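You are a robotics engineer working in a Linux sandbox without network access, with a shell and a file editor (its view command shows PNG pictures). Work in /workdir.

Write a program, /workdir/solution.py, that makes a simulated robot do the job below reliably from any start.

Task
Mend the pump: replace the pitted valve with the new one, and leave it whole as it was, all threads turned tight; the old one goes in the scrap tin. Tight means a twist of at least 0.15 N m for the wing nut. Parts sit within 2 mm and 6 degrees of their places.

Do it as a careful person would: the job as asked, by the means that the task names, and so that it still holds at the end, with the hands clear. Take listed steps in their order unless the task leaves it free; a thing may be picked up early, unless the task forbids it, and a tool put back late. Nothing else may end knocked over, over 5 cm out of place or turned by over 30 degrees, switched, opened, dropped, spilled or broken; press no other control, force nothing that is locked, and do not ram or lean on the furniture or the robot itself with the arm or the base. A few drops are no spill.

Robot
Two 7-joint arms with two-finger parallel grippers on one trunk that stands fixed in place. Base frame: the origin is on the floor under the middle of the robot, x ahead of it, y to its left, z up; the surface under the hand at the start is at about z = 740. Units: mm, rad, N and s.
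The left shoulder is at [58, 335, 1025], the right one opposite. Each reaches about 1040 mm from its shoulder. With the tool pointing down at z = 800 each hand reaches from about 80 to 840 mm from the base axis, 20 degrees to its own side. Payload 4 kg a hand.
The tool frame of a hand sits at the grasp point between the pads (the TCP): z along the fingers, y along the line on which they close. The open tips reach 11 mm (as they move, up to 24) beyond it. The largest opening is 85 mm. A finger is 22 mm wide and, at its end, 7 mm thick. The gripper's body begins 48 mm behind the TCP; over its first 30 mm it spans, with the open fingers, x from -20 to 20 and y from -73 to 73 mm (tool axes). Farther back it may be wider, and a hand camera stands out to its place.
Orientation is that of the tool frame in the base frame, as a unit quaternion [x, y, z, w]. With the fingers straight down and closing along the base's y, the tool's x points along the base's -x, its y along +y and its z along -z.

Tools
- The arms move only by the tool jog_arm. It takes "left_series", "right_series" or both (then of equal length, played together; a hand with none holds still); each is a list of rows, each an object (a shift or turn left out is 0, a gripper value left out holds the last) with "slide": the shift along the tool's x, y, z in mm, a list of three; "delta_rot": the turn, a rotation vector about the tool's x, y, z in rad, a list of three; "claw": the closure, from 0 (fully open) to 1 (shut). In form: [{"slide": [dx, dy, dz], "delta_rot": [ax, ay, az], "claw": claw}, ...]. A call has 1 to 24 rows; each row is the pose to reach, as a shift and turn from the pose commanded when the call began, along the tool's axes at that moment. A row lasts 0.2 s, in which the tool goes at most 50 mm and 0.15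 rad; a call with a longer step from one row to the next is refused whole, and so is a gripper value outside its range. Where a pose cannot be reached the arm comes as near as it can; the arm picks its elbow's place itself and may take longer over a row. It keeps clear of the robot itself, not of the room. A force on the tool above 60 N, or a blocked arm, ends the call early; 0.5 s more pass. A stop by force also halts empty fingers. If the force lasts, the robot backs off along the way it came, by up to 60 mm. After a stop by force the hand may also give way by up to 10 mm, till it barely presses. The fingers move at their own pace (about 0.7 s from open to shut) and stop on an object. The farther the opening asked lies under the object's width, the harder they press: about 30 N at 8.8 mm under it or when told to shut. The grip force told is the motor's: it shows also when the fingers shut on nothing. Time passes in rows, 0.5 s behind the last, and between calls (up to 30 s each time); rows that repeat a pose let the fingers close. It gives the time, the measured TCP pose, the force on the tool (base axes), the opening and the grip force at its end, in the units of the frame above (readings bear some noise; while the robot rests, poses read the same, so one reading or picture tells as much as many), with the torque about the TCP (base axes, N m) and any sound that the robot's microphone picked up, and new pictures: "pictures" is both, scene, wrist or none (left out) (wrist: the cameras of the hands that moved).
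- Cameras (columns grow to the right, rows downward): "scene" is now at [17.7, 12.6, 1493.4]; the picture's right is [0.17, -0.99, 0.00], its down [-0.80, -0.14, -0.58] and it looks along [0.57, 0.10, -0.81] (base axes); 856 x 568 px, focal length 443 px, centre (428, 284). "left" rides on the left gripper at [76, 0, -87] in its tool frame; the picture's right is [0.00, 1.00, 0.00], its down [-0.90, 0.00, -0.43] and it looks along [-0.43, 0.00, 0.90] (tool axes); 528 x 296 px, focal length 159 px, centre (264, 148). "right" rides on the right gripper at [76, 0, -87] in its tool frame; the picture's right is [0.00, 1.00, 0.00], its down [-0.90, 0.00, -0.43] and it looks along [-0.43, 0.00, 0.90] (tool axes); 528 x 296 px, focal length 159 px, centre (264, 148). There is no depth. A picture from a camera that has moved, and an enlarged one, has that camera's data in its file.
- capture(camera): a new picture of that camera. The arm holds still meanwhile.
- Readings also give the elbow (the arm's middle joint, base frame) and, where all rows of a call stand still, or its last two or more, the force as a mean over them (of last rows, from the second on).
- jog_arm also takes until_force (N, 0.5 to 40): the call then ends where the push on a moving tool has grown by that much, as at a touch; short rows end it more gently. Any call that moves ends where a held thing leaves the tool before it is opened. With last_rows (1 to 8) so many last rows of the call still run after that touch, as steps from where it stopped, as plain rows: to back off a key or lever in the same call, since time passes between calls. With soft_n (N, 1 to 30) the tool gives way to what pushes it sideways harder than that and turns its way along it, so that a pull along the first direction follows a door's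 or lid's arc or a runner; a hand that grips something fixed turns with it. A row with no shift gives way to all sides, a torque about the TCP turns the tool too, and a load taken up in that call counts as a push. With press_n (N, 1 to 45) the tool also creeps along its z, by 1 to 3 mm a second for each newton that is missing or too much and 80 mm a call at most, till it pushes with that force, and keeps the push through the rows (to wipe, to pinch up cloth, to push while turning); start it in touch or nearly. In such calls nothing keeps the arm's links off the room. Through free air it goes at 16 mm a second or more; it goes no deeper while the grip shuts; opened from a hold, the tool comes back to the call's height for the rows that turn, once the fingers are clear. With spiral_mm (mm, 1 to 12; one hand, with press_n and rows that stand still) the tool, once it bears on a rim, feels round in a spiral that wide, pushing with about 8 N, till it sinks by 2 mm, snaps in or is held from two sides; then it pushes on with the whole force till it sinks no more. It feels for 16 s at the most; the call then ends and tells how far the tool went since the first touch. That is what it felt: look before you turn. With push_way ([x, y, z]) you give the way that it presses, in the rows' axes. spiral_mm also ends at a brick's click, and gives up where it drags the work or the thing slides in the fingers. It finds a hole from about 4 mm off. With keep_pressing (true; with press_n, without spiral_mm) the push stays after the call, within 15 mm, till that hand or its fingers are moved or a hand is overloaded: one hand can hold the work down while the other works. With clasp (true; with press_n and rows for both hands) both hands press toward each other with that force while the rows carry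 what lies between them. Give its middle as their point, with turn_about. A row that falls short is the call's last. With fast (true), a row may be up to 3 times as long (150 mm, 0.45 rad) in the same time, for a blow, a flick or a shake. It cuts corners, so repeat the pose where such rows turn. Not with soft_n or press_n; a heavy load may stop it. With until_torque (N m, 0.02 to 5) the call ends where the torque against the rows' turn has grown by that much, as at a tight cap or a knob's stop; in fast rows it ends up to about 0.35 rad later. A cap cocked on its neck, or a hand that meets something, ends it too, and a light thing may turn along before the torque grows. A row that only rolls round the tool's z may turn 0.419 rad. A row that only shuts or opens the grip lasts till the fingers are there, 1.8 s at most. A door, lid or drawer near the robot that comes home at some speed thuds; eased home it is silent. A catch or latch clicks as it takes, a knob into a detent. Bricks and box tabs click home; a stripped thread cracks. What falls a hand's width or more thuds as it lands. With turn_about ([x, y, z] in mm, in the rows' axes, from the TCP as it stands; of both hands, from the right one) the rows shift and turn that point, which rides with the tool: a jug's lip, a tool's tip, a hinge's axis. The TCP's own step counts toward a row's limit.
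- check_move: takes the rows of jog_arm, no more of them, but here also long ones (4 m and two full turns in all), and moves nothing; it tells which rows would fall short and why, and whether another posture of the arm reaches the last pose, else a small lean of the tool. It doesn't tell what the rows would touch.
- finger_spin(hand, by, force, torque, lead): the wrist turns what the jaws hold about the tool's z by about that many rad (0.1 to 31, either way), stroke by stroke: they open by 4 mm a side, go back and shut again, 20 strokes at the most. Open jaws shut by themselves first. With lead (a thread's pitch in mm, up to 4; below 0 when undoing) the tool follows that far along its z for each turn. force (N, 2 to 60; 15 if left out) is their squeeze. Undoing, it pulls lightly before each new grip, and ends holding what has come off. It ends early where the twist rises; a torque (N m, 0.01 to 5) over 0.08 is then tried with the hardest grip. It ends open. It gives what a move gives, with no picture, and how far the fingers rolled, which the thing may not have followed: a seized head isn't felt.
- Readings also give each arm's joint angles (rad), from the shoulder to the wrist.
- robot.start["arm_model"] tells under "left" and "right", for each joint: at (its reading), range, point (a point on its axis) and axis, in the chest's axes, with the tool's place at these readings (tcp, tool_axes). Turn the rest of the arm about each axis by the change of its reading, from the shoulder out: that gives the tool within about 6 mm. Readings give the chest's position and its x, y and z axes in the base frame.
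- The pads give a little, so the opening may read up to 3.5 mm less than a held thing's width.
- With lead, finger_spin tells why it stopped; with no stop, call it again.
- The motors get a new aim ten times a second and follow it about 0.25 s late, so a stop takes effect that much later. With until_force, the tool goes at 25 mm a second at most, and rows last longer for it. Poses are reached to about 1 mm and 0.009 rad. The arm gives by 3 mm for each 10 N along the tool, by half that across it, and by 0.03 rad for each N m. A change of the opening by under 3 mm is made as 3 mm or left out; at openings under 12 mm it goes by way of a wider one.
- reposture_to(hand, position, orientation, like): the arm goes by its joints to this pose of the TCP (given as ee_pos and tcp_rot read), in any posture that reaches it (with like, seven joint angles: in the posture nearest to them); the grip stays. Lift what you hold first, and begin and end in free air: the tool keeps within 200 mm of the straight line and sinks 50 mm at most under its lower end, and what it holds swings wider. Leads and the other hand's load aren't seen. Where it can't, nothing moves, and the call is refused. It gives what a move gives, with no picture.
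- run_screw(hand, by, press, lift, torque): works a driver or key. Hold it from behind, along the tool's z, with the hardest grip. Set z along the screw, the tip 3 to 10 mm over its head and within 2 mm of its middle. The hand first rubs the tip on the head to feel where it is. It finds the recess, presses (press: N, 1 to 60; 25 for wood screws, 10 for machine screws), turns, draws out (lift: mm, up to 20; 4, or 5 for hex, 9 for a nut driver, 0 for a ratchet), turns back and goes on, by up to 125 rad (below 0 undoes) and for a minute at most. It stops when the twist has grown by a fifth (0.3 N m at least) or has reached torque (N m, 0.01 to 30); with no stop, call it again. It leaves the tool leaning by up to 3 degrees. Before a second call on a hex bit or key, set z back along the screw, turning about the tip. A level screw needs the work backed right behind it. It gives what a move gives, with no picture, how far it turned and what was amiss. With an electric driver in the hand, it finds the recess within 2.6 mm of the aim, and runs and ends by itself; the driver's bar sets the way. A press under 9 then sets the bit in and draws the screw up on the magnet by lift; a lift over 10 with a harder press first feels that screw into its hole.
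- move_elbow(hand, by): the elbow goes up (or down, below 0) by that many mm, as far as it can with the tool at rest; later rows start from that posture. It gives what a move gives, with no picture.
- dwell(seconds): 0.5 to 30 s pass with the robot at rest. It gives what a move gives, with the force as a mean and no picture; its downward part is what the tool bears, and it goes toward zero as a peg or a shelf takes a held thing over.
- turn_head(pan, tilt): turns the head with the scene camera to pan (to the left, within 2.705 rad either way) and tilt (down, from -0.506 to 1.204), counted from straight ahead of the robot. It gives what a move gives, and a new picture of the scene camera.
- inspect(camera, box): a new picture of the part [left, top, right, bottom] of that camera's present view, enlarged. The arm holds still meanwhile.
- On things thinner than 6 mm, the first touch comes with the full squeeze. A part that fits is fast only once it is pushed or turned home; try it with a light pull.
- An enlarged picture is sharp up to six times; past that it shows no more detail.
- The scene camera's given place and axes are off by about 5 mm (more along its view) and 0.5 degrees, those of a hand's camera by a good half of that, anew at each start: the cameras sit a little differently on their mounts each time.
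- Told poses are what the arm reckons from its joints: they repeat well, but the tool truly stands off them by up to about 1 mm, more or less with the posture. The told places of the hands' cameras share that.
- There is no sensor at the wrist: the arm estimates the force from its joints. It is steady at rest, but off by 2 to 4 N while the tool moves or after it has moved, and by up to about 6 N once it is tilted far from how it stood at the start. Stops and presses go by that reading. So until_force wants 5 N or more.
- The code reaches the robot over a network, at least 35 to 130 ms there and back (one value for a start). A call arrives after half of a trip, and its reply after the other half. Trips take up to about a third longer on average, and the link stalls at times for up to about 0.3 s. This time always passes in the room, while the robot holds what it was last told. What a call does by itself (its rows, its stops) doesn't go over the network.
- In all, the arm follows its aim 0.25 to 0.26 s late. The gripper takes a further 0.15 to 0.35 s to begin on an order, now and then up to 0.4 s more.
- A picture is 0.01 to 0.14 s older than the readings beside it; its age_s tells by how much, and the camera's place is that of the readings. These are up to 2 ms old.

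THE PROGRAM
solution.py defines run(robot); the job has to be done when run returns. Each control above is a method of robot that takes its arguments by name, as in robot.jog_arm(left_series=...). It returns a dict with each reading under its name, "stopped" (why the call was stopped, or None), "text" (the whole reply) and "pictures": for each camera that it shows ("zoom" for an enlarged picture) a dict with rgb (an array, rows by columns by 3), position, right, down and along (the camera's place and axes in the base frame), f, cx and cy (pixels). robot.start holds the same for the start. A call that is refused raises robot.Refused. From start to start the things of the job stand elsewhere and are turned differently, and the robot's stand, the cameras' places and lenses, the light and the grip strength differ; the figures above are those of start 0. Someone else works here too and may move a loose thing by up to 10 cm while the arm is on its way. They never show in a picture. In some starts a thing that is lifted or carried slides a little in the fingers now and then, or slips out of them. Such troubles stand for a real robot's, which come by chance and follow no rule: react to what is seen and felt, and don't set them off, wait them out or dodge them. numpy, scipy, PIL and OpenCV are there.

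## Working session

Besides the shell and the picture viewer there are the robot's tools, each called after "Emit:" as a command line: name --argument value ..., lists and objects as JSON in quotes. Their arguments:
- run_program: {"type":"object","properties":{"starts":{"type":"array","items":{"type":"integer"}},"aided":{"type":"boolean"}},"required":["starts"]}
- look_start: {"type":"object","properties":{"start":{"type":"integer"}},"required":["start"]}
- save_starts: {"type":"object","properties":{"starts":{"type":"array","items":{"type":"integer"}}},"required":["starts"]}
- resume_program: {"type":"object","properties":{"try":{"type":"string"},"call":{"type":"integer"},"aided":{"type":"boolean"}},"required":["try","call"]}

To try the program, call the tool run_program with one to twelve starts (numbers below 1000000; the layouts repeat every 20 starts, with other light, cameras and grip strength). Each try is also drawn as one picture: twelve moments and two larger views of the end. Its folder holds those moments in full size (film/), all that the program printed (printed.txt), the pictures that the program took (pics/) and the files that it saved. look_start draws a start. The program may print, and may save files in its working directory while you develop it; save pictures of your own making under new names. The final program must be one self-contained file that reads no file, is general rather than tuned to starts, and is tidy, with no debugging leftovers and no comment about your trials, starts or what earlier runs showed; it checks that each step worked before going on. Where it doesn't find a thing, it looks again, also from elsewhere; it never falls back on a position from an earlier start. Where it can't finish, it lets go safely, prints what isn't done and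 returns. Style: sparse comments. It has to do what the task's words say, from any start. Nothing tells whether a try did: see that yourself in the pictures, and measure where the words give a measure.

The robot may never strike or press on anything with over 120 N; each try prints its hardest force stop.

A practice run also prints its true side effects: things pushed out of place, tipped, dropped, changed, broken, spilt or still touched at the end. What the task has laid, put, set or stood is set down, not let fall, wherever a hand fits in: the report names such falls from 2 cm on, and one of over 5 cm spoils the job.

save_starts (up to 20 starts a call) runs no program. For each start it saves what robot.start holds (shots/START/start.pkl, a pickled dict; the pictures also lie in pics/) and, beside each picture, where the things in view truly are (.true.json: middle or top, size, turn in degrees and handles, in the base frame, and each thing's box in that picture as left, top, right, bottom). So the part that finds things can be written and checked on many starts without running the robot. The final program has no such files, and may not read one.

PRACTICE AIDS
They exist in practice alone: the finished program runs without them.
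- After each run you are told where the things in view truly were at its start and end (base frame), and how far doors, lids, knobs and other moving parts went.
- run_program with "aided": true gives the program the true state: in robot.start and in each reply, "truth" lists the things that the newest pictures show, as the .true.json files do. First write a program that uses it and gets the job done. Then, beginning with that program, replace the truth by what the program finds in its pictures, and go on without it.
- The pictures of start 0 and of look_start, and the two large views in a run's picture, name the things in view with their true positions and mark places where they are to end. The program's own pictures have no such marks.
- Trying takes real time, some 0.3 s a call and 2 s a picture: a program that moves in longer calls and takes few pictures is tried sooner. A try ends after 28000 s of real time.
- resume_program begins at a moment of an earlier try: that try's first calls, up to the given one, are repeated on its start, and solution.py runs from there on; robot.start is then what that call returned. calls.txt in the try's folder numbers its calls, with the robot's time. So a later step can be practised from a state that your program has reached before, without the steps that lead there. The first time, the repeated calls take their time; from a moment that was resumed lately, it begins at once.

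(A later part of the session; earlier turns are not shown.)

```bash
cd /workdir; cat dev/p4_job.py
```

```text
# ---------------------------------------------------------------- the job

BOARD = 755.0
TRAVEL = 185
THREAD = 1.25 / (2 * PI)
SEEN = 0.5
TIGHT = 0.75  # as read, which includes the wrist's own friction


class Job:
    def __init__(self, robot):
        self.robot = robot
        self.hands = [Hand(robot, 'left'), Hand(robot, 'right')]
        self.nuts = [Part(f'{side} wing nut', NUT, brass, shift(0, y, 114) @ spin(PI / 2), (26.5, 15.9, 30),
                           (17, 34, 48), PI, [(90, 90)])
                     for side, y in zip(('left', 'right'), STUDS)]
        self.bar = Part('clamp bar', BAR, black, shift(z=104) @ spin(PI / 2), (26, 21.9, 40), period=PI)
        self.vessel = Part('air vessel', VESSEL, copper, shift(z=56), (36, 36, 54), (24, 36, 56), lies=[(94, 0)])
        self.old, self.new = (Part(name, VALVE, tint, shift(z=43), (46, 12, 26), (15.5, 26, 42), lies=[(111, 0), (68, 0)])
                              for name, tint in (('pitted valve', teal), ('new valve', brass)))
        self.new.seated = False
        self.parts = self.nuts + [self.bar, self.vessel, self.old, self.new]
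        self.pump = Thing('pump', PUMP + PISTON, copper, 2 * PI, share=0.03, rise=1.5)
        self.pump.focus = np.array([(x, y, z) for x in (-35, 35) for y in (-52, 52) for z in (30, 125)])
        self.tin = Thing('scrap tin', TIN, blue, PI, share=0.5, rise=0)
        self.scene_error = np.zeros(3)
        self.first_view, self.bad_spots = None, []

    # ------------------------------------------------------------ what is where

    @property
    def holder(self):
        return next((hand for hand in self.hands if hand.part), None)

    @property
    def floor(self):
        return BOARD if self.pump.pose is None else self.pump.pose[2, 3]

    def under(self, thing):
        return np.append(thing.centre[:2], self.floor)

    def reseat(self):
        """Keeps the pump's body and the parts in it in step."""
        self.pump.body = PUMP + [piece for part in self.parts if part.seated for piece in placed(part.body, part.seat)]
        for part in self.parts:
            if part.seated and self.pump.pose is not None:
                part.pose = self.pump.pose @ part.seat

    def others(self, thing):
        loose = [part for part in self.parts if not (thing is self.pump and part.seated)] + [self.tin]
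        bodies = [(other.body, other.pose) for other in loose if other is not thing]
        bodies.append((PISTON if thing is self.pump else PUMP + PISTON, self.pump.pose))
        return [piece for body, M in bodies if M is not None for piece in placed(body, M)]

    def obstacles(self, but=None):
        return np.vstack([apply(thing.pose, thing.points) for thing in self.parts + [self.pump, self.tin]
                          if thing is not but and thing.pose is not None])

    def overview(self, middle, half):
        lens = self.robot.start['pictures']['scene']
        picture = zoom(self.robot, 'scene', camera_of(lens), lens, middle + np.array([(x, y, 0) for x in (-1, 1) for y in (-1, 1)]) * (*half, 0))
        return Shot(picture, pose(-self.scene_error) @ camera_of(picture))

    def see(self, hand, thing, radius=8):
        """Looks for a thing about where it should be, and corrects its pose."""
        self.reseat()
        focus = apply(thing.pose, thing.focus)
        shot = hand.look(np.vstack([focus + d for d in around(0, radius)]))
        others = self.others(thing)
        sway = 0.1 if tilt(thing.pose) > 0.3 else 0
        score, M = thing.follow(shot, radius, others, (4, 4, min(thing.rise, 2), sway, sway, 0.1 if thing.period or sway else 0))
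        if score < 0.62 and not getattr(thing, 'seated', False):
            score, M = best([(score, M), thing.match(shot, self.under(thing), radius + 10, others)])
        if score > SEEN:
            thing.pose = M
            if thing is self.pump:
                self.reseat()
        return score > SEEN

    def clues(self, thing):
        """Poses that the thing may have: its last one, then from ever wider looks."""
        near = np.array([550, 0, self.floor]) if self.pump.pose is None else self.under(self.pump)
        if thing.pose is not None:
            near = self.under(thing)
            yield thing.pose
            yield from self.scan(thing, near)
        for hand in self.hands:
            self.park(hand)
        shot = self.overview(np.array([570, 0, self.floor]), (280, 420))
        yield from (M for _, M in thing.sightings(shot, near, self.others(thing))[:4])
        for x, y in ((0, 0), (-110, 0), (0, 160), (0, -160), (110, 0), (-110, 260), (-110, -260)):
            yield from self.scan(thing, near + (x, y, 0))

    def scan(self, thing, near):
        hand = self.holder or self.hand_for(near)
        self.travel(hand, hand.way_up(near, self.floor + TRAVEL)[1], 0.0)
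        shot = hand.look(around(near, 140))
        return [M for score, M in thing.sightings(shot, near, self.others(thing), most=6)[:2] if score > 0.45]

    def visit(self, thing, *goals, yaw=None):
        """Brings a hand over a thing, wherever it has got to, and sees it from there."""
        last = thing.pose
        for M in self.clues(thing):
            thing.pose = M
            over = np.append(M[:2, 3] if thing is self.pump else thing.centre[:2], self.floor + TRAVEL)
            hand = self.holder or self.hand_for(over, *goals)
            turn = yaw if yaw is not None else hand.across if thing is self.pump else 0.0
            aside = apply(spin(turn), (0, 45 if hand.part else 0, 0))
            over += min(aside, -aside, key=lambda d: gap(over + d, hand.shoulder))
            self.travel(hand, hand.way_up(over, over[2])[1], turn, None if hand.part else 44)
            if self.see(hand, thing, 15):
                return hand
        thing.pose = last
        raise Trouble(f'the {thing.name} is not to be found')

    def survey(self):
        for hand in self.hands:
            for k in range(3):
                if not hand.calibrated:
                    hand.reposture(hand.home, (0.6 + 0.9 * k) * hand.sign)
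                    hand.move(hand.home, width=85 - 15 * k)
                    hand.calibrate()
        self.reseat()
        self.pump.pose = None
        self.visit(self.pump)
        for hand in self.hands:
            self.park(hand)
        shot = self.overview(self.under(self.pump), (200, 330))
        score, M = self.pump.follow(shot, 25, self.others(self.pump), (8, 8, 0, 0, 0, 0.02))
        if score > 0.4:
            self.scene_error += M[:3, 3] - self.pump.pose[:3, 3]
            shot.camera = pose(self.pump.pose[:3, 3] - M[:3, 3]) @ shot.camera
        for thing in (self.tin, self.new):
            found = thing.sightings(shot, self.under(self.pump), self.others(thing))
            thing.pose = found[0][1] if found else None
        self.first_view = shot
        self.visit(self.new)
        if self.new.lying:
            self.stand_up(self.take(self.new))

    # ------------------------------------------------------------ getting about

    def hand_for(self, *points):
        """The hand that reaches all the points best, or else the first of them."""
        def spare(hand, points):
            return min(hand.stretch(tool(point, 0)) for point in points)
        if max(spare(hand, points) for hand in self.hands) < 0:
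            points = points[:1]
        return max(self.hands, key=lambda hand: spare(hand, points) + 25 * (spare(hand, points) > 10) * (gap(hand.place, hand.home) > 10))

    def rise(self, hand):
        for point in hand.way_up(hand.place, self.floor + TRAVEL):
            if point[2] > hand.place[2] + 2:
                hand.move(point)
        if abs(hand.lean) > 0.3:
            hand.move(lean=0)
        if hand.cramped:
            hand.move(hand.way_up(hand.place, self.floor + TRAVEL + 70)[1])
            hand.reposture(hand.place, hand.yaw)
        hand.lift_elbow()

    def park(self, hand):
        if gap(hand.place, hand.home) > 10:
            self.rise(hand)
            hand.move(hand.home, 0.6 * hand.sign)

    def travel(self, hand, at, yaw, width=None, lean=0.0):
        """Up, across at a safe height, and down to a point."""
        for other in self.hands:
            if other is not hand:
                self.park(other)
        if gap(at, hand.place) > 15 or abs(yaw - hand.yaw) > 0.2 or abs(lean - hand.lean) > 0.2:
            self.rise(hand)
            low, high = hand.way_up(at, self.floor + TRAVEL)
            hand.move(high, yaw, 0, width)
            if abs(lean) > 0.2:
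                hand.move(lean=lean)
            elif gap(low, high) > 2:
                hand.move(low)
            if np.linalg.norm(hand.place - at) < 2:
                return
        hand.move(at, yaw, lean, width)

    # ------------------------------------------------------------ taking and setting down

    def grasp_of(self, hand, part):
        """How to take a part from above: the grasp, and the tool's place and yaw."""
        M, grasp = part.pose, part.side if part.lying else part.grasp
        at = apply(M, (0, 0, grasp.height))
        if part.seated:
            return grasp, at, hand.wound(heading(self.pump.pose[:3, 0]) + hand.across)
        if part.lying:
            at[2] += fingertip(grasp.width) - min(0.27 * grasp.width, apply(M, part.points)[:, 2].max() - at[2] - 4)
            yaws = heading(M[:3, 2]) + np.arange(2) * PI
        else:
            yaws = heading(M[:3, 0]) + np.arange(2) * PI if part.period else np.arange(16) * PI / 8
        liked = 0.0 if at[0] > self.pump.pose[0, 3] + 60 else hand.across
        blocks, points = gripper(grasp.opening), self.obstacles(but=part)
        return grasp, at, min(filter(hand.can_turn_to, hand.wound(yaws)),
                              key=lambda yaw: abs(yaw - liked) - 0.5 * min(clearance(tool(at, yaw), blocks, points), 12))

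    def take(self, part, *goals):
        """Gets the part into a hand, if it can be into one that also reaches the goals."""
        if self.holder:
            return self.holder
        hand = self.visit(self.pump if part.seated else part, *goals)
        if part.seated and part in self.nuts:
            self.unscrew(hand, part)
        else:
            self.close_on(hand, part)
        self.lift(hand)
        return hand

    def lift(self, hand):
        if hand.feel(hand.place + (0, 0, 25), force=15) > 5:
            raise Trouble(f'the {hand.drop().name} does not come up')
        self.rise(hand)

    def close_on(self, hand, part):
        grasp, at, yaw = self.grasp_of(hand, part)
        self.travel(hand, np.append(at[:2], max(at[2] + 35, self.floor + 85)), yaw, grasp.opening)
        if not self.see(hand, part):
            raise Trouble(f'the {part.name} is not where it was')
        grasp, at, yaw = self.grasp_of(hand, part)
        self.travel(hand, np.append(at[:2], hand.place[2]), yaw, grasp.opening)
        self.grip(hand, part, grasp, at)
        hand.clasp(part, grasp)

    def grip(self, hand, part, grasp, at):
        if hand.feel(at, enough=2) > 2:
            raise Trouble(f'something is in the way of the fingers at the {part.name}')
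        hand.grip(0)
        self.check_width(hand, part, grasp)

    def check_width(self, hand, part, grasp):
        if not -3.5 < hand.width - grasp.width < 3:
            raise Trouble(f'the fingers did not close on the {part.name}')

    def free_spot(self, hand, yaws, lean, hold, reached_by):
        """A point of the bare board, and a yaw, that leave room for the part and the gripper."""
        part, middle = hand.part, self.under(self.pump)
        blocks, points = gripper(hand.grasp.opening), self.obstacles()
        taken = self.bad_spots + [other.centre for other in self.parts if other.pose is not None and not other.seated]
        for shot, margin in ((self.overview(middle, (200, 330)), 14), (self.first_view, 14), (self.first_view, 5)):
            grid, room = free_floor(shot, middle)
            grid, found = grid.reshape(-1, 3), []
            for yaw in yaws:
                T = part.resting(tool((0, 0, 0), yaw, lean) @ hold, np.zeros(3)) @ inv(hold)
                outline = apply(T, np.vstack([apply(hold, part.points)] + [block.edges(None, 8)[:, :3] for block in blocks]))
                spare = room_for(outline[outline[:, 2] < 2.5 * margin], room).ravel()
                span = np.linalg.norm(grid + apply(T, (0, 0, -WRIST)) - hand.shoulder, axis=1)
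                cost = np.linalg.norm(grid - middle, axis=1) - 8 * np.minimum(spare, 16) + 2 * np.maximum(420 - span, 0)
                cost[(spare < margin / 2) | (span < 340)] = np.inf
                for k in np.argsort(cost)[:np.isfinite(cost).sum()]:
                    there = pose(grid[k]) @ T
                    if (all(gap(grid[k], point) > 40 + 2 * margin for point in taken)
                            and all(arm.stretch(shift(z=100) @ there) > 15 for arm in reached_by)
                            and clearance(there, blocks, points) > margin):
                        found.append((cost[k], yaw, grid[k], there[:3, 3]))
                        break
            for _, yaw, spot, at in sorted(found, key=lambda f: f[0]):
                if abs(lean) < 0.2 or hand.reaches(self.slanted_path(hand, at, yaw, lean)):
                    return spot, yaw
        raise Trouble(f'there is no room for the {part.name}')

    def slanted_path(self, hand, at, yaw, lean):
        high = hand.way_up(at, self.floor + TRAVEL)[1]
        return ([tool(hand.place + (high - hand.place) * k, hand.yaw + (yaw - hand.yaw) * k) for k in np.linspace(0.2, 1, 5)]
                + [tool(high, yaw, lean * k) for k in (0.5, 1)] + [tool(at, yaw, lean)])

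    def set_down(self, hand, spot, yaw, upright=True):
        """Lowers the held part onto a point, lets go, and tells whether it is seen there."""
        part = hand.part

        def landing():
            lean = hand.righting if upright else 0.0
            return (part.resting(tool((0, 0, 0), yaw, lean) @ hand.hold, spot) @ inv(hand.hold))[:3, 3], lean

        at, lean = landing()
        self.travel(hand, at + (0, 0, 55), yaw, lean=lean)
        if not hand.check_hold():
            raise Trouble(f'the {part.name} is not to be seen in the fingers')
        at, lean = landing()
        hand.move(at + (0, 0, 40), yaw, lean)
        if hand.feel(at - (0, 0, 8), enough=11, step=4) > 13:
            self.bad_spots.append(spot)
            raise Trouble(f'something is in the way of the {part.name}')
        self.release(hand)
        return self.see(hand, part)

    def release(self, hand):
        hand.drop()
        hand.grip(hand.grasp.opening)
        hand.move(hand.place + (0, 0, 50))

    def put_on_board(self, hand, reached_by):
        spot, yaw = self.free_spot(hand, [hand.across], 0.0, hand.hold, reached_by)
        self.set_down(hand, spot, yaw, upright=abs(hand.righting) < 0.4)

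    def stand_up(self, hand):
        """Stands a part that is held askew on its foot. One held crosswise is first laid down and taken at a slant."""
        part = hand.part

        def yaws(lean):
            every = hand.wound(np.arange(16) * PI / 8)
            return [yaw for yaw in every if hand.can_turn_to(yaw) and np.cos(yaw) * np.sign(lean) < 0.1]

        if not -0.6 < hand.righting < 1.2:
            fallen = min(abs(hand.righting), 1.95)
            slant = -min(fallen / 2, PI / 4)
            hold = shift(z=fingertip(part.side.width) - 5) @ pitch(PI - fallen - slant) @ shift(z=-part.side.height)
            spot, yaw = self.free_spot(hand, yaws(slant), slant, hold, [hand])
            if not self.set_down(hand, spot, yaw if hand.righting > 0 else hand.wound(yaw + PI), upright=False):
                raise Trouble(f'the {part.name} rolled away')
            yaw = hand.wound(heading(part.pose[:3, 2]) + PI)
            at = apply(part.pose, (0, 0, part.side.height)) - apply(tool((0, 0, 0), yaw, slant), (0, 0, fingertip(part.side.width) - 5))
            self.travel(hand, at + (0, 0, 40), yaw, part.side.opening, slant)
            self.grip(hand, part, part.side, at)
            hand.clasp(part, part.side)
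            self.lift(hand)
            hand.check_hold()
        spot, yaw = self.free_spot(hand, yaws(hand.righting), hand.righting, hand.hold, [hand])
        self.set_down(hand, spot, yaw)
        self.rise(hand)

    def lay_aside(self, part):
        hand = self.take(part)
        self.put_on_board(hand, [hand])

    def bring(self, part, thing, height):
        """Gets the part into a hand that reaches over the thing, upright if that is the pump."""
        goal = thing.pose[:3, 3] + (0, 0, height)
        for _ in range(4):
            hand = self.take(part, goal)
            if thing is self.pump and abs(hand.righting) > 0.2:
                self.stand_up(hand)
            elif hand.stretch(tool(goal, 0)) < 0:
                self.put_on_board(hand, self.hands)
            else:
                return hand
        raise Trouble(f'the {part.name} cannot be brought to the {thing.name}')

    def scrap(self, part):
        if self.tin.pose is None:
            self.visit(self.tin)
        hand = self.bring(part, self.tin, 100)
        self.visit(self.tin)
        if not self.set_down(hand, self.tin.pose[:3, 3] + (0, 0, 3), 0.0, abs(hand.righting) < 0.4):
            self.visit(part)
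        if (abs(apply(inv(self.tin.pose), part.centre)) > (45, 38, 30)).any():
            raise Trouble(f'the {part.name} is not in the tin')

    # ------------------------------------------------------------ putting together

    def line_up(self, hand, part, yaw, above):
        """Holds the part upright over its seat, and gives the TCP's place with the part home."""
        self.visit(self.pump, yaw=yaw)
        if not hand.check_hold():
            raise Trouble(f'the {part.name} is not to be seen in the fingers')
        seat = self.pump.pose @ part.seat
        if part is self.bar:
            yaw = hand.wound(yaw + wrap(heading(seat[:3, 0]) - heading((tool((0, 0, 0), yaw) @ hand.hold)[:3, 0]), PI))
        lean = hand.righting
        at = seat[:3, 3] - apply(tool((0, 0, 0), yaw, lean), hand.hold[:3, 3])
        hand.move(np.append(at[:2], max(hand.place[2], at[2] + above)), yaw, lean)
        hand.move(at + (0, 0, above), yaw, lean)
        return at

    def put_in(self, part):
        hand = self.bring(part, self.pump, TRAVEL)
        at = self.line_up(hand, part, hand.across, 28)
        hand.feel(at - (0, 0, 4), enough=6, step=3)
        for radius in (0.6, 1.2, 2.0, 3.0):
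            for x, y in ((1, 0), (-1, 1), (-1, -1), (1, -1), (0, 1)):
                if hand.at[2, 3] - at[2] > 2:
                    hand.play([{'slide': [radius * x, radius * y, 0]}] * 2, touching=True, press_n=8)
                    hand.aim[2, 3] = hand.at[2, 3]
        if hand.at[2, 3] - at[2] > 2.5:
            raise Trouble(f'the {part.name} does not go home')
        self.release(hand)
        part.seated = True
        if not self.see(hand, part, 4) or np.linalg.norm((inv(self.pump.pose @ part.seat) @ part.pose)[:3, 3]) > 3:
            raise Trouble(f'the {part.name} does not sit in its place')

    # ------------------------------------------------------------ wing nuts

    def grip_nut(self, hand, nut, way):
        """Grips a nut on its stud, ready to turn it anticlockwise (way 1) or clockwise (way -1)."""
        self.reseat()
        self.travel(hand, apply(nut.pose, (0, 0, nut.grasp.height + 35)), hand.across, 44)
        shot = hand.look(around(nut.centre, 26))
        guesses = [self.pump.pose @ nut.seat @ shift(z=z) @ spin(a) for z in (0, 4, 8) for a in np.arange(0, PI, 0.2)]
        others = self.others(nut)
        score, M = best([nut.fit(M, shot, others, (1, 1, 2, 0, 0, 0.2)) for M in search(NUT, guesses, shot, 2, others, 5)])
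        if score < SEEN:
            raise Trouble(f'the {nut.name} is not on its stud')
        nut.pose = M
        start = hand.mid_yaw - way * (PI / 2 - 0.4)
        at = apply(M, (0, 0, nut.grasp.height))
        hand.move(np.append(at[:2], hand.place[2]), start + wrap(heading(M[:3, 0]) - start, PI))
        self.grip(hand, nut, nut.grasp, at)

    def regrip(self, hand, nut, way, at):
        """Lets go, turns back by half a turn, and grips again at the given place."""
        back = way * PI
        rows = [{'delta_rot': [0, 0, a], 'claw': 1 - 44 / 85} for a in np.linspace(0, back, 9)]
        step = inv(hand.aim) @ tool(at, hand.yaw - back)
        rows.append({'slide': step[:3, 3].tolist(), 'delta_rot': [0, 0, back]})
        hand.play(rows + [{**rows[-1], 'claw': 1}], touching=True)
        self.check_width(hand, nut, nut.grasp)

    def comes_off(self, hand):
        """Pulls lightly; only a free nut lets the hand follow."""
        before = hand.at[2, 3]
        hand.play([{'slide': [0, 0, -4]}], touching=True)
        if hand.at[2, 3] - before > 2.6:
            return True
        hand.play([{'slide': [0, 0, 4]}], touching=True)
        return False

    def unscrew(self, hand, nut):
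        self.grip_nut(hand, nut, 1)
        at = hand.place
        for _ in range(24):
            angle = hand.mid_yaw + PI / 2 - hand.yaw
            hand.roll(angle)
            nut.undone += THREAD * angle
            at[2] += THREAD * angle
            if nut.undone > 5 and self.comes_off(hand):
                nut.pose = tool(hand.at[:3, 3], hand.yaw) @ inv(tool((0, 0, nut.grasp.height), 0))
                return hand.clasp(nut, nut.grasp)
            self.regrip(hand, nut, 1, at)
        raise Trouble(f'the {nut.name} does not come off')

    def start_thread(self, nut):
        hand = self.bring(nut, self.pump, TRAVEL)
        at = self.line_up(hand, nut, hand.mid_yaw + PI / 2 + 1.1, 16)
        hand.feel(at + (0, 0, 3), enough=7, step=2)
        if not 5 < hand.at[2, 3] - at[2] < 11:
            raise Trouble(f'the {nut.name} did not meet its stud')
        hand.play([{'slide': [0, 0, 2]}], touching=True)
        hand.swing(hand.mid_yaw - PI / 2 - hand.yaw, apply(hand.aim, hand.hold[:3, 3]))
        hand.play([{'slide': [0, 0, -1]}], touching=True)
        if self.comes_off(hand):
            raise Trouble(f'the {nut.name} did not catch the thread')
        self.release(hand)
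        nut.seated = True
        return hand

    def snug(self, hand, hub):
        """Creeps on while the twist is up; tells whether it gets tight, or so hard that the wings part the fingers."""
        twists = []
        while len(twists) < 20 and hand.can_turn_to(hand.yaw) and (len(twists) < 4 or max(twists[-4:]) > 0.36):
            hand.roll(-0.04)
            twists.append(hand.twist)
            if len(twists) > 1 and min(twists[-2:]) >= (TIGHT if hand.width < hub + 1 else TIGHT / 2):
                return True
        return False

    def screw_on(self, nut):
        hand = self.visit(self.pump) if nut.seated else self.start_thread(nut)
        self.grip_nut(hand, nut, -1)
        at, end = hand.place, hand.mid_yaw - PI / 2
        for _ in range(24):
            start = hand.yaw
            while hand.yaw > end + 0.05:
                if not hand.roll(end - hand.yaw, 0.4 if nut.undone > 2.5 else 0.2, until_torque=0.35) and self.snug(hand, nut.grasp.width):
                    hand.grip(44)
                    return self.rise(hand)
            nut.undone -= THREAD * (start - hand.yaw)
            at[2] = max(at[2] - THREAD * (start - hand.yaw), (self.pump.pose @ nut.seat)[2, 3] + nut.grasp.height)
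            self.regrip(hand, nut, -1, at)
        raise Trouble(f'the {nut.name} does not get tight')

    # ------------------------------------------------------------ the whole

    def recover(self):
        for hand in self.hands:
            if gap(hand.place, hand.home) > 10:
                if not hand.part:
                    hand.grip(max(hand.width + 12, 26) if hand.width < 70 else 85)
                hand.feel(hand.place + (0, 0, 20), force=15)
                self.rise(hand)

    def attempt(self, step, *parts):
        for _ in range(3):
            try:
                return step(*parts)
            except Trouble as trouble:
                print(f'{trouble}; trying again')
                self.recover()
        raise Trouble('giving up')

    def work(self):
        self.attempt(self.survey)
        for part in self.nuts + [self.bar, self.vessel]:
            self.attempt(self.lay_aside, part)
        self.attempt(self.scrap, self.old)
        for part in (self.new, self.vessel, self.bar):
            self.attempt(self.put_in, part)
        for nut in self.nuts:
            self.attempt(self.screw_on, nut)
        for hand in self.hands:
            self.park(hand)
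        print('done')


def run(robot):
    Job(robot).work()
```

```bash
cd /workdir; cat dev/p3_hand.py
```

```text
# ---------------------------------------------------------------- the arms

REACH = 730
WRIST = 309.5


class Trouble(Exception):
    """A step did not work out."""


def tool(at, yaw, lean=0.0):
    """Fingers down, turned by yaw; a lean above 0 lifts the camera and tips the wrist toward the yaw's heading."""
    return pose(at) @ spin(yaw) @ pitch(PI + lean)


def row(step, width=None):
    out = {'slide': step[:3, 3].tolist(), 'delta_rot': rotvec(step).tolist()}
    return out if width is None else {**out, 'claw': 1 - width / 85}


def around(middle, half):
    return middle + half * np.vstack([np.eye(3), -np.eye(3)])


def zoom(robot, name, camera, lens, points):
    """Enlarges the part of the camera's view that holds these points."""
    P = apply(inv(camera), points)
    size = np.array(lens['rgb'].shape[1::-1])
    uv = size / 2 + lens['f'] * P[:, :2] / np.maximum(P[:, 2:], 10)
    low, high = uv.min(0), uv.max(0)
    half = size / 2 * np.clip(((high - low) / size).max(), 1 / 6, 1)
    middle = np.clip((low + high) / 2, half, size - half)
    return robot.inspect(camera=name, box=[int(round(v)) for v in (*(middle - half), *(middle + half))])['pictures']['zoom']


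class Hand:
    def __init__(self, robot, side):
        self.robot, self.side, self.sign = robot, side, 1 if side == 'left' else -1
        self.shoulder = np.array(robot.start['chest position']) + (58, 335 * self.sign, 0)
        self.home = np.array([480.0, 470 * self.sign, 1000])
        self.mid_yaw, self.across = 2.65 * self.sign, PI / 2 * self.sign
        self.read(robot.start)
        self.aim = self.at
        self.lens = robot.start['pictures'][side]
        self.mount = inv(self.at) @ camera_of(self.lens)
        self.calibrated = False
        self.part = self.hold = self.grasp = None

    def read(self, reply):
        def value(name):
            return reply[f'{self.side}_{name}']
        self.at = pose(value('ee_pos'), Rotation.from_quat(value('tcp_rot')).as_rotvec())
        self.width, self.force, self.twist = value('gripper_width'), np.array(value('force')), value('moment')[2]
        self.joints, self.stopped = np.array(value('joint angles')), reply['stopped']

    @property
    def place(self):
        return self.aim[:3, 3].copy()

    @property
    def yaw(self):
        return self.wound(heading(self.aim[:3, 1]) - PI / 2)

    @property
    def lean(self):
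        return np.arctan2(self.aim[2, 0], -self.aim[2, 2])

    def wound(self, yaw):
        """The same heading, counted within the wrist's range."""
        return self.mid_yaw + wrap(yaw - self.mid_yaw)

    def can_turn_to(self, yaw):
        return -0.2 <= yaw * self.sign <= 5.4

    def stretch(self, T):
        """Spare reach at this tool pose."""
        return REACH - np.linalg.norm(apply(T, (0, 0, -WRIST)) - self.shoulder)

    def way_up(self, at, top):
        """Straight up from a point as far as the arm reaches, then on toward the shoulder."""
        out, span = (at - self.shoulder) * (1, 1, 0), gap(at, self.shoulder)
        ceiling = self.shoulder[2] - WRIST + np.sqrt(max(REACH ** 2 - span ** 2, 0))
        spare = np.sqrt(REACH ** 2 - (top + WRIST - self.shoulder[2]) ** 2) - span
        return [np.append(at[:2], max(at[2], min(top, ceiling))), np.append(at[:2], top) + unit(out) * min(spare, 0)]

    def play(self, rows, touching=False, **options):
        """Runs the rows. Their base, the commanded pose, is never told, so it is tracked here."""
        self.read(self.robot.jog_arm(**{self.side + '_series': rows}, **options))
        last = rows[-1]
        self.aim = self.aim @ pose(last.get('slide', (0, 0, 0)), last.get('delta_rot', (0, 0, 0)))
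        off = inv(self.aim) @ self.at
        if self.stopped or (not touching and np.linalg.norm(off[:3, 3]) > 3):
            self.aim = self.at
        elif not touching:
            trust = min(0.2 + np.linalg.norm(last.get('slide', 0)) / 400, 0.7)
            self.aim = self.aim @ pose(trust * off[:3, 3], 0.25 * rotvec(off))
        if self.part and self.width < 4:
            raise Trouble(f'the {self.drop().name} slipped out of the fingers')
        return not self.stopped

    def reposture(self, at, yaw):
        """Goes to a pose with the elbow up, where every joint has room."""
        out = heading(at - self.shoulder)
        like = [-self.sign * out, 0.4, 0, 1.5, 0, 1.25, float(np.clip(PI - self.sign * (yaw - out), -2.9, 2.9))]
        turn = Rotation.from_matrix(tool(at, yaw)[:3, :3]).as_quat()
        try:
            self.read(self.robot.reposture_to(hand=self.side, position=at.tolist(), orientation=turn.tolist(), like=like))
        except self.robot.Refused:
            return
        self.aim = self.at

    def lift_elbow(self):
        if abs(self.joints[2]) > 0.8:
            self.read(self.robot.move_elbow(hand=self.side, by=200))
            self.aim = self.at

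    @property
    def cramped(self):
        return self.joints[1] < 0 or abs(self.joints[[0, 2, 4]]).max() > 2.2

    def reaches(self, path):
        reply = self.robot.check_move(**{self.side + '_series': [row(inv(self.aim) @ T) for T in path]})
        return 'fall short' not in reply['text']

    def trace(self, path, width=None, **options):
        return all(self.play([row(inv(self.aim) @ T, width) for T in path[k:k + 22]], **options)
                   for k in range(0, len(path), 22))

    def go(self, at=None, yaw=None, lean=None, width=None, step=40, **options):
        start = np.array([*self.place, self.yaw, self.lean])
        end = np.array([*(start[:3] if at is None else at), start[3] if yaw is None else yaw,
                        start[4] if lean is None else lean])
        n = int(max(np.linalg.norm((end - start)[:3]) / step, np.hypot(*(end - start)[3:]) / 0.13)) + 1
        return self.trace([tool(s[:3], *s[3:]) for s in np.linspace(start, end, n + 1)[1:]], width, **options)

    def move(self, at=None, yaw=None, lean=None, width=None):
        """A move through free air."""
        if not self.go(at, yaw, lean, width) or (at is not None and np.linalg.norm(self.at[:3, 3] - at) > 8):
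            raise Trouble(f'the {self.side} arm did not get through')

    def feel(self, at, enough=0.0, force=6, step=5):
        """Goes toward a point till it meets something, and gives the way left. A stop counts once it repeats."""
        way = unit(at - self.place)
        left = (at - self.at[:3, 3]) @ way
        for _ in range(4):
            through = self.go(at, step=step, until_force=force, touching=True)
            before, left = left, (at - self.at[:3, 3]) @ way
            if through or left < enough or before - left < 1:
                break
        return left

    def roll(self, angle, step=0.4, **options):
        """Turns anticlockwise, seen from above, about the tool's own axis."""
        turns = np.linspace(0, angle, int(abs(angle) / step) + 2)[1:]
        return self.play([{'delta_rot': [0, 0, -a]} for a in turns], touching=True, **options)

    def swing(self, angle, point, **options):
        """Turns about the upright through a point."""
        turns = np.linspace(0, angle, int(abs(angle) / 0.14) + 2)[1:]
        return self.trace([pose(point) @ spin(a) @ pose(-point) @ self.aim for a in turns], touching=True, **options)

    def grip(self, width):
        self.play([{'claw': 1 - width / 85}], touching=True)

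    def clasp(self, part, grasp):
        self.part, self.grasp, self.hold = part, grasp, inv(self.at) @ part.pose
        self.hold[1, 3] -= apply(self.hold, part.middle)[1]
        part.pose, part.seated = None, False

    @property
    def righting(self):
        """The lean at which the held part is upright."""
        return np.arctan2(self.hold[0, 2], -self.hold[2, 2])

    def drop(self):
        """Notes that the part is no longer held."""
        part, self.part = self.part, None
        part.pose = self.at @ self.hold
        return part

    def look(self, points, past_part=True):
        picture = zoom(self.robot, self.side, self.at @ self.mount, self.lens, points)
        screens = pads(self.width) + knuckles(self.width)
        if self.part and past_part:
            screens += placed(self.part.body, self.hold)
        return Shot(picture, self.at @ self.mount, placed(screens, self.at))

    def calibrate(self):
        """Finds how the camera sits on its mount, from the open fingers."""
        body, others = pads(self.width), knuckles(self.width)
        shot = self.look(apply(self.at, [(11, y * (self.width / 2 + 14), z) for y in (-1, 1) for z in (-20, 20)]))
        shot.screens = []
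        fits = [(0.0, HERE)]
        for M in search(body, [self.at @ shift(z=z) for z in (-5, 0, 5)], shot, 10, placed(others, self.at)):
            M = refine(body, M, shot, shot.camera, (5, 5, 5, 0.005, 0.005, 0.005), placed(others, M), (10, 7, 5, 3, 2, 2))
            fits.append((agreement(body, M, shot, placed(others, M)), M))
        score, M = best(fits)
        if score > 0.55:
            self.mount, self.calibrated = inv(M) @ shot.camera, True

    def check_hold(self):
        """Finds how the part sits in the fingers now."""
        part, M = self.part, self.at @ self.hold
        shot = self.look(apply(M, part.points * 1.15), past_part=False)
        frame = self.at @ shift(*apply(self.hold, part.middle))

        def fit(M, tip):
            slack = (4, 0.4, 4, 0.004, tip, 0.1 if part.period else 0.004)
            M = refine(part.body, M, shot, frame, slack, spans=(12, 8, 5, 3, 2))
            return agreement(part.body, M, shot), M

        def moved(x, z, a):
            return frame @ shift(x, 0, z) @ pitch(a) @ inv(frame) @ M

        twists = (-0.3, -0.15, 0, 0.15, 0.3) if part.body is NUT else (0,)
        score, found = best([fit(moved(0, z, 0) @ spin(a), 0.003) for z in (0, 3) for a in twists])
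        tipped = fit(found, 0.2)
        if score < 0.6:
            tipped = best([tipped] + [fit(moved(x, z, a), 0.2) for x in (-4, 0, 4) for z in (0, 6) for a in (-0.2, 0, 0.2)])
        if tipped[0] > score + 0.04:
            score, found = tipped
        if score > 0.4:
            self.hold = inv(self.at) @ found
        return score > 0.4
```

```bash
cd /workdir; cat dev/p0_head.py dev/p1_shapes.py dev/p1b_models.py
```

```text
"""Mend the feed pump: take it apart, swap the pitted valve for the new one and rebuild it."""
from collections import namedtuple

import cv2
import numpy as np
from scipy.spatial.transform import Rotation

PI = np.pi
UP = np.array([0.0, 0.0, 1.0])


# ---------------------------------------------------------------- poses (4 x 4, mm)

def pose(at=(0, 0, 0), turn=(0, 0, 0)):
    M = np.eye(4)
    M[:3, :3] = Rotation.from_rotvec(np.array(turn, float)).as_matrix()
    M[:3, 3] = at
    return M


def shift(x=0.0, y=0.0, z=0.0):
    return pose((x, y, z))


def spin(angle):
    return pose(turn=(0, 0, angle))


def pitch(angle):
    return pose(turn=(0, angle, 0))


def inv(M):
    return np.linalg.inv(M)


def apply(M, points):
    return np.asarray(points, float) @ M[:3, :3].T + M[:3, 3]


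def rotvec(M):
    return Rotation.from_matrix(M[:3, :3]).as_rotvec()


def unit(v):
    return v / (np.linalg.norm(v, axis=-1, keepdims=True) + 1e-9)


def wrap(angle, period=2 * PI):
    return (angle + period / 2) % period - period / 2


def heading(v):
    return np.arctan2(v[1], v[0])


def tilt(M):
    return np.arccos(np.clip(M[2, 2], -1, 1))


def gap(a, b):
    return float(np.linalg.norm(np.asarray(a)[:2] - np.asarray(b)[:2]))


# ---------------------------------------------------------------- shapes

def segment(a, b, step):
    a, b = np.array(a, float), np.array(b, float)
    n = max(1, int(round(np.linalg.norm(b - a) / step)))
    return np.hstack([a + np.outer((np.arange(n) + 0.5) / n, b - a), np.tile(unit(b - a), (n, 1))])


def circle(r, z, step, x=0.0):
    a = np.linspace(0, 2 * PI, max(12, int(2 * PI * r / step)), endpoint=False)
    c, s = np.cos(a), np.sin(a)
    return np.column_stack([x + r * c, r * s, z + 0 * a, -s, c, 0 * a])


class Lathe:
    """Solid of revolution, from (radius, height) profiles of its outside and its hollow."""

    def __init__(self, outer, hollow=None, rings=None):
        self.outer = np.array(outer, float)
        self.hollow = np.array(hollow, float) if hollow else None
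        self.rings = list(outer) + list(hollow or []) if rings is None else rings
        r, z = self.outer[:, 0].max(), self.outer[:, 1]
        self.low, self.high = np.array([-r, -r, z[0]]), np.array([r, r, z[-1]])

    def edges(self, eye, step):
        out = [circle(r, z, step) for r, z in self.rings]
        grazing = []
        for (r0, z0), (r1, z1) in zip(self.outer, self.outer[1:]):
            if z1 - z0 > 1.2:
                c = (r0 + (r1 - r0) / (z1 - z0) * (eye[2] - z0)) / max(np.hypot(*eye[:2]), 1e-6)
                a = np.arccos(np.clip(c, -1, 1))
                if grazing and (r0, z0) not in self.rings:
                    grazing += [(r0, b, z0) for b in np.linspace(grazing[-1][1], a, 6)[1:-1]]
                grazing += [(r0, a, z0), (r1, a, z1)]
        for side in (-1, 1):
            line = [(r * np.cos(heading(eye) + side * a), r * np.sin(heading(eye) + side * a), z) for r, a, z in grazing]
            out += [segment(p, q, step) for p, q, g, h in zip(line, line[1:], grazing, grazing[1:])
                    if p != q and 0 < g[1] + h[1] < 2 * PI]
        return np.vstack(out) if out else np.zeros((0, 6))

    def holds(self, P, grow):
        solid = r < np.interp(P[:, 2], self.outer[:, 1], self.outer[:, 0]) + grow
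        if self.hollow is not None:
            solid &= r > np.interp(P[:, 2], self.hollow[:, 1], self.hollow[:, 0], left=-9) - grow
        return solid


class Prism:
    """Convex polygon (counter-clockwise) drawn out along z, with round holes along its x axis."""

    def __init__(self, corners, z0, z1, holes=(), upright_edges=True):
        self.corners = np.array(corners, float)
        self.next = np.roll(self.corners, -1, axis=0)
        self.holes, self.upright_edges = holes, upright_edges
        self.normals = unit((self.next - self.corners) @ [[0, -1], [1, 0]])
        self.reach = (self.normals * self.corners).sum(1)
        self.low, self.high = np.append(self.corners.min(0), z0), np.append(self.corners.max(0), z1)

    def edges(self, eye, step):
        levels = self.low[2], self.high[2]
        out = [segment((*a, z), (*b, z), step) for a, b in zip(self.corners, self.next) for z in levels]
        if self.upright_edges:
            out += [segment((*a, levels[0]), (*a, levels[1]), step) for a in self.corners]
        out += [circle(r, z, step, x) for x, r in self.holes for z in levels]
        return np.vstack(out)

    def holds(self, P, grow):
        solid = (P[:, :2] @ self.normals.T < self.reach + grow).all(1)
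        for x, r in self.holes:
            solid &= np.hypot(P[:, 0] - x, P[:, 1]) > r - grow
        return solid


def box(x0, x1, y0, y1, z0, z1):
    return Prism([(x0, y0), (x1, y0), (x1, y1), (x0, y1)], z0, z1)


def rounded(x, y, r):
    return [(sx * (x - r) + r * np.cos(a), sy * (y - r) + r * np.sin(a))
            for k, (sx, sy) in enumerate([(1, 1), (-1, 1), (-1, -1), (1, -1)])
            for a in np.linspace(k * PI / 2, (k + 1) * PI / 2, 4)]


def placed(body, M):
    """A body is a list of (shape, pose)."""
    return [(shape, M @ L) for shape, L in body]


def hidden(points, eye, body, grow):
    """Which points the body hides from the eye."""
    out = np.zeros(len(points), bool)
    for shape, M in body:
        P, E = apply(inv(M), points), apply(inv(M), eye)
        ray = unit(E - P) + 1e-9
        t0, t1 = (shape.low - grow - P) / ray, (shape.high + grow - P) / ray
        enter = np.maximum(np.minimum(t0, t1).max(1), 0.3)
        leave = np.minimum(np.maximum(t0, t1).min(1), np.linalg.norm(E - P, axis=1))
        k = np.flatnonzero((enter < leave) & ~out)
        if len(k):
            t = enter[k, None] + (leave - enter)[k, None] * np.linspace(0.01, 0.99, 16) ** 1.5
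            Q = P[k, None] + t[..., None] * ray[k, None]
            out[k] = shape.holds(Q.reshape(-1, 3), grow).reshape(len(k), -1).any(1)
    return out


# ---------------------------------------------------------------- the things, each with its origin under its middle

HERE = np.eye(4)
ON_EDGE = pose(turn=(PI / 2, 0, 0))
STUDS = (40, -40)

WING = Prism([(7.9, 0.3), (15.9, 11.5), (17, 18.3), (12.5, 19.9), (6.1, 9.7)], -2, 2)
NUT = [(Lathe([(8, 0.5), (8, 9.5), (7.5, 10)], [(4.3, 0), (4.3, 9.2), (5.1, 10)]), HERE),
       (WING, ON_EDGE), (WING, spin(PI) @ ON_EDGE)]
BAR = [(Prism(rounded(53, 11, 7.8), 0.7, 9.3, [(-40, 4.3), (0, 5.3), (40, 4.3)], False), HERE)]
VESSEL = [(Lathe([(20, 0.4), (20, 7.6), (19.6, 8)], rings=[(20, 0.4), (19.8, 7.8)]), HERE),
          (Lathe([(18, 8), (18, 30), (17.5, 35), (16, 40), (13.6, 44.5), (10.4, 47), (4.5, 48.3)],
                 rings=[(18, 8), (18, 30)]), HERE),
          (Lathe([(4.5, 48.3), (4.5, 54.2), (3.7, 55)]), HERE)]
VALVE = [(Lathe([(6.4, 0), (7.9, 1.5), (7.9, 13)]), HERE),
         (Lathe([(12.3, 13), (13, 13.7), (13, 17.1), (12.3, 17.9)]), HERE),
         (Lathe([(6, 17.9), (6, 35), (5, 36)]), HERE)]

PLATE = [(Prism(rounded(85, 70, 4), 0, 9.3, (), False), shift(30))]
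BARREL = [(Lathe([(24.5, 10), (24.5, 61.6)], [(8.3, 42), (8.3, 54.8), (9.5, 56), (20.7, 56.01), (20.7, 61.7)],
                 [(24.5, 10), (24.5, 61.6), (8.3, 54.8), (9.5, 56), (20.7, 56.01), (20.7, 61.7)]), HERE)]
PIPES = [(Lathe([(13.9, 22), (13.9, 72)], rings=[(13.9, 72)]), shift(z=31) @ pitch(PI / 2)),
         (Lathe([(5.9, 24), (5.9, 35)], rings=[]), shift(z=26) @ pitch(-PI / 2))]
POST = [(Lathe([(10, 10), (10, 21)]), HERE), (Lathe([(6.9, 21), (6.9, 103.5)]), HERE),
        (Lathe([(4, 103.5), (4, 122.1), (3.1, 123)]), HERE)]
PUMP = PLATE + BARREL + PIPES + placed(POST, shift(y=STUDS[0])) + placed(POST, shift(y=STUDS[1]))
PISTON = [(Lathe([(17, 72), (17, 84), (7, 85), (7, 115)]), shift(z=31) @ pitch(PI / 2)),
          (Lathe([(9, 35), (9, 47), (4, 48), (4, 56)]), shift(z=26) @ pitch(-PI / 2))]
TIN = [(Prism(rounded(50, 42.5, 10), 1, 21.5, (), False), HERE), (Prism(rounded(47, 39.5, 7), 21.5, 22, (), False), HERE)]


def fingertip(width):
    """How far the fingers reach beyond the TCP."""
    return np.sqrt(57.2 ** 2 - (width / 2 - 5.9) ** 2) - 33.4


def pads(width):
    y, z = width / 2, fingertip(width) - 3.1
    rubber = [(-10.9, z - 34.3), (10.9, z - 34.3), (10.9, z), (9, z + 2.2), (6, z + 3.1), (-6, z + 3.1), (-9, z + 2.2), (-10.9, z)]
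    finger = [(Prism(rubber, -y - 1.55, -y, (), False), ON_EDGE), (box(-10.9, 10.9, y + 1.55, y + 6.65, z - 34.3, z), HERE)]
    return finger + placed(finger, spin(PI))


def knuckles(width):
    y, z = width / 2, fingertip(width)
    finger = [(box(-8, 8, y + 7.5, y + 15, z - 45, z - 8), HERE), (box(-13, 13, y + 2, y + 32, -70, z - 41), HERE)]
    return finger + placed(finger, spin(PI))



def gripper(width):
    """Boxes round the fingers, their links, the body, the wrist and the camera."""
    y = width / 2
    return [box(x0, x1, -y1, y1, z0, z1) for x0, x1, y1, z0, z1 in (
        (-11, 11, y + 13, -18, fingertip(width)), (-13, 13, y + 32, -40, -18), (-20, 20, 50 + 0.54 * y, -78, -40),
        (-45, 45, 48, -350, -78), (45, 100, 22, -125, -80))]


def clearance(T, blocks, points):
    P = apply(inv(T), points)
    return min(np.linalg.norm(P - np.clip(P, block.low, block.high), axis=1).min() for block in blocks)
```

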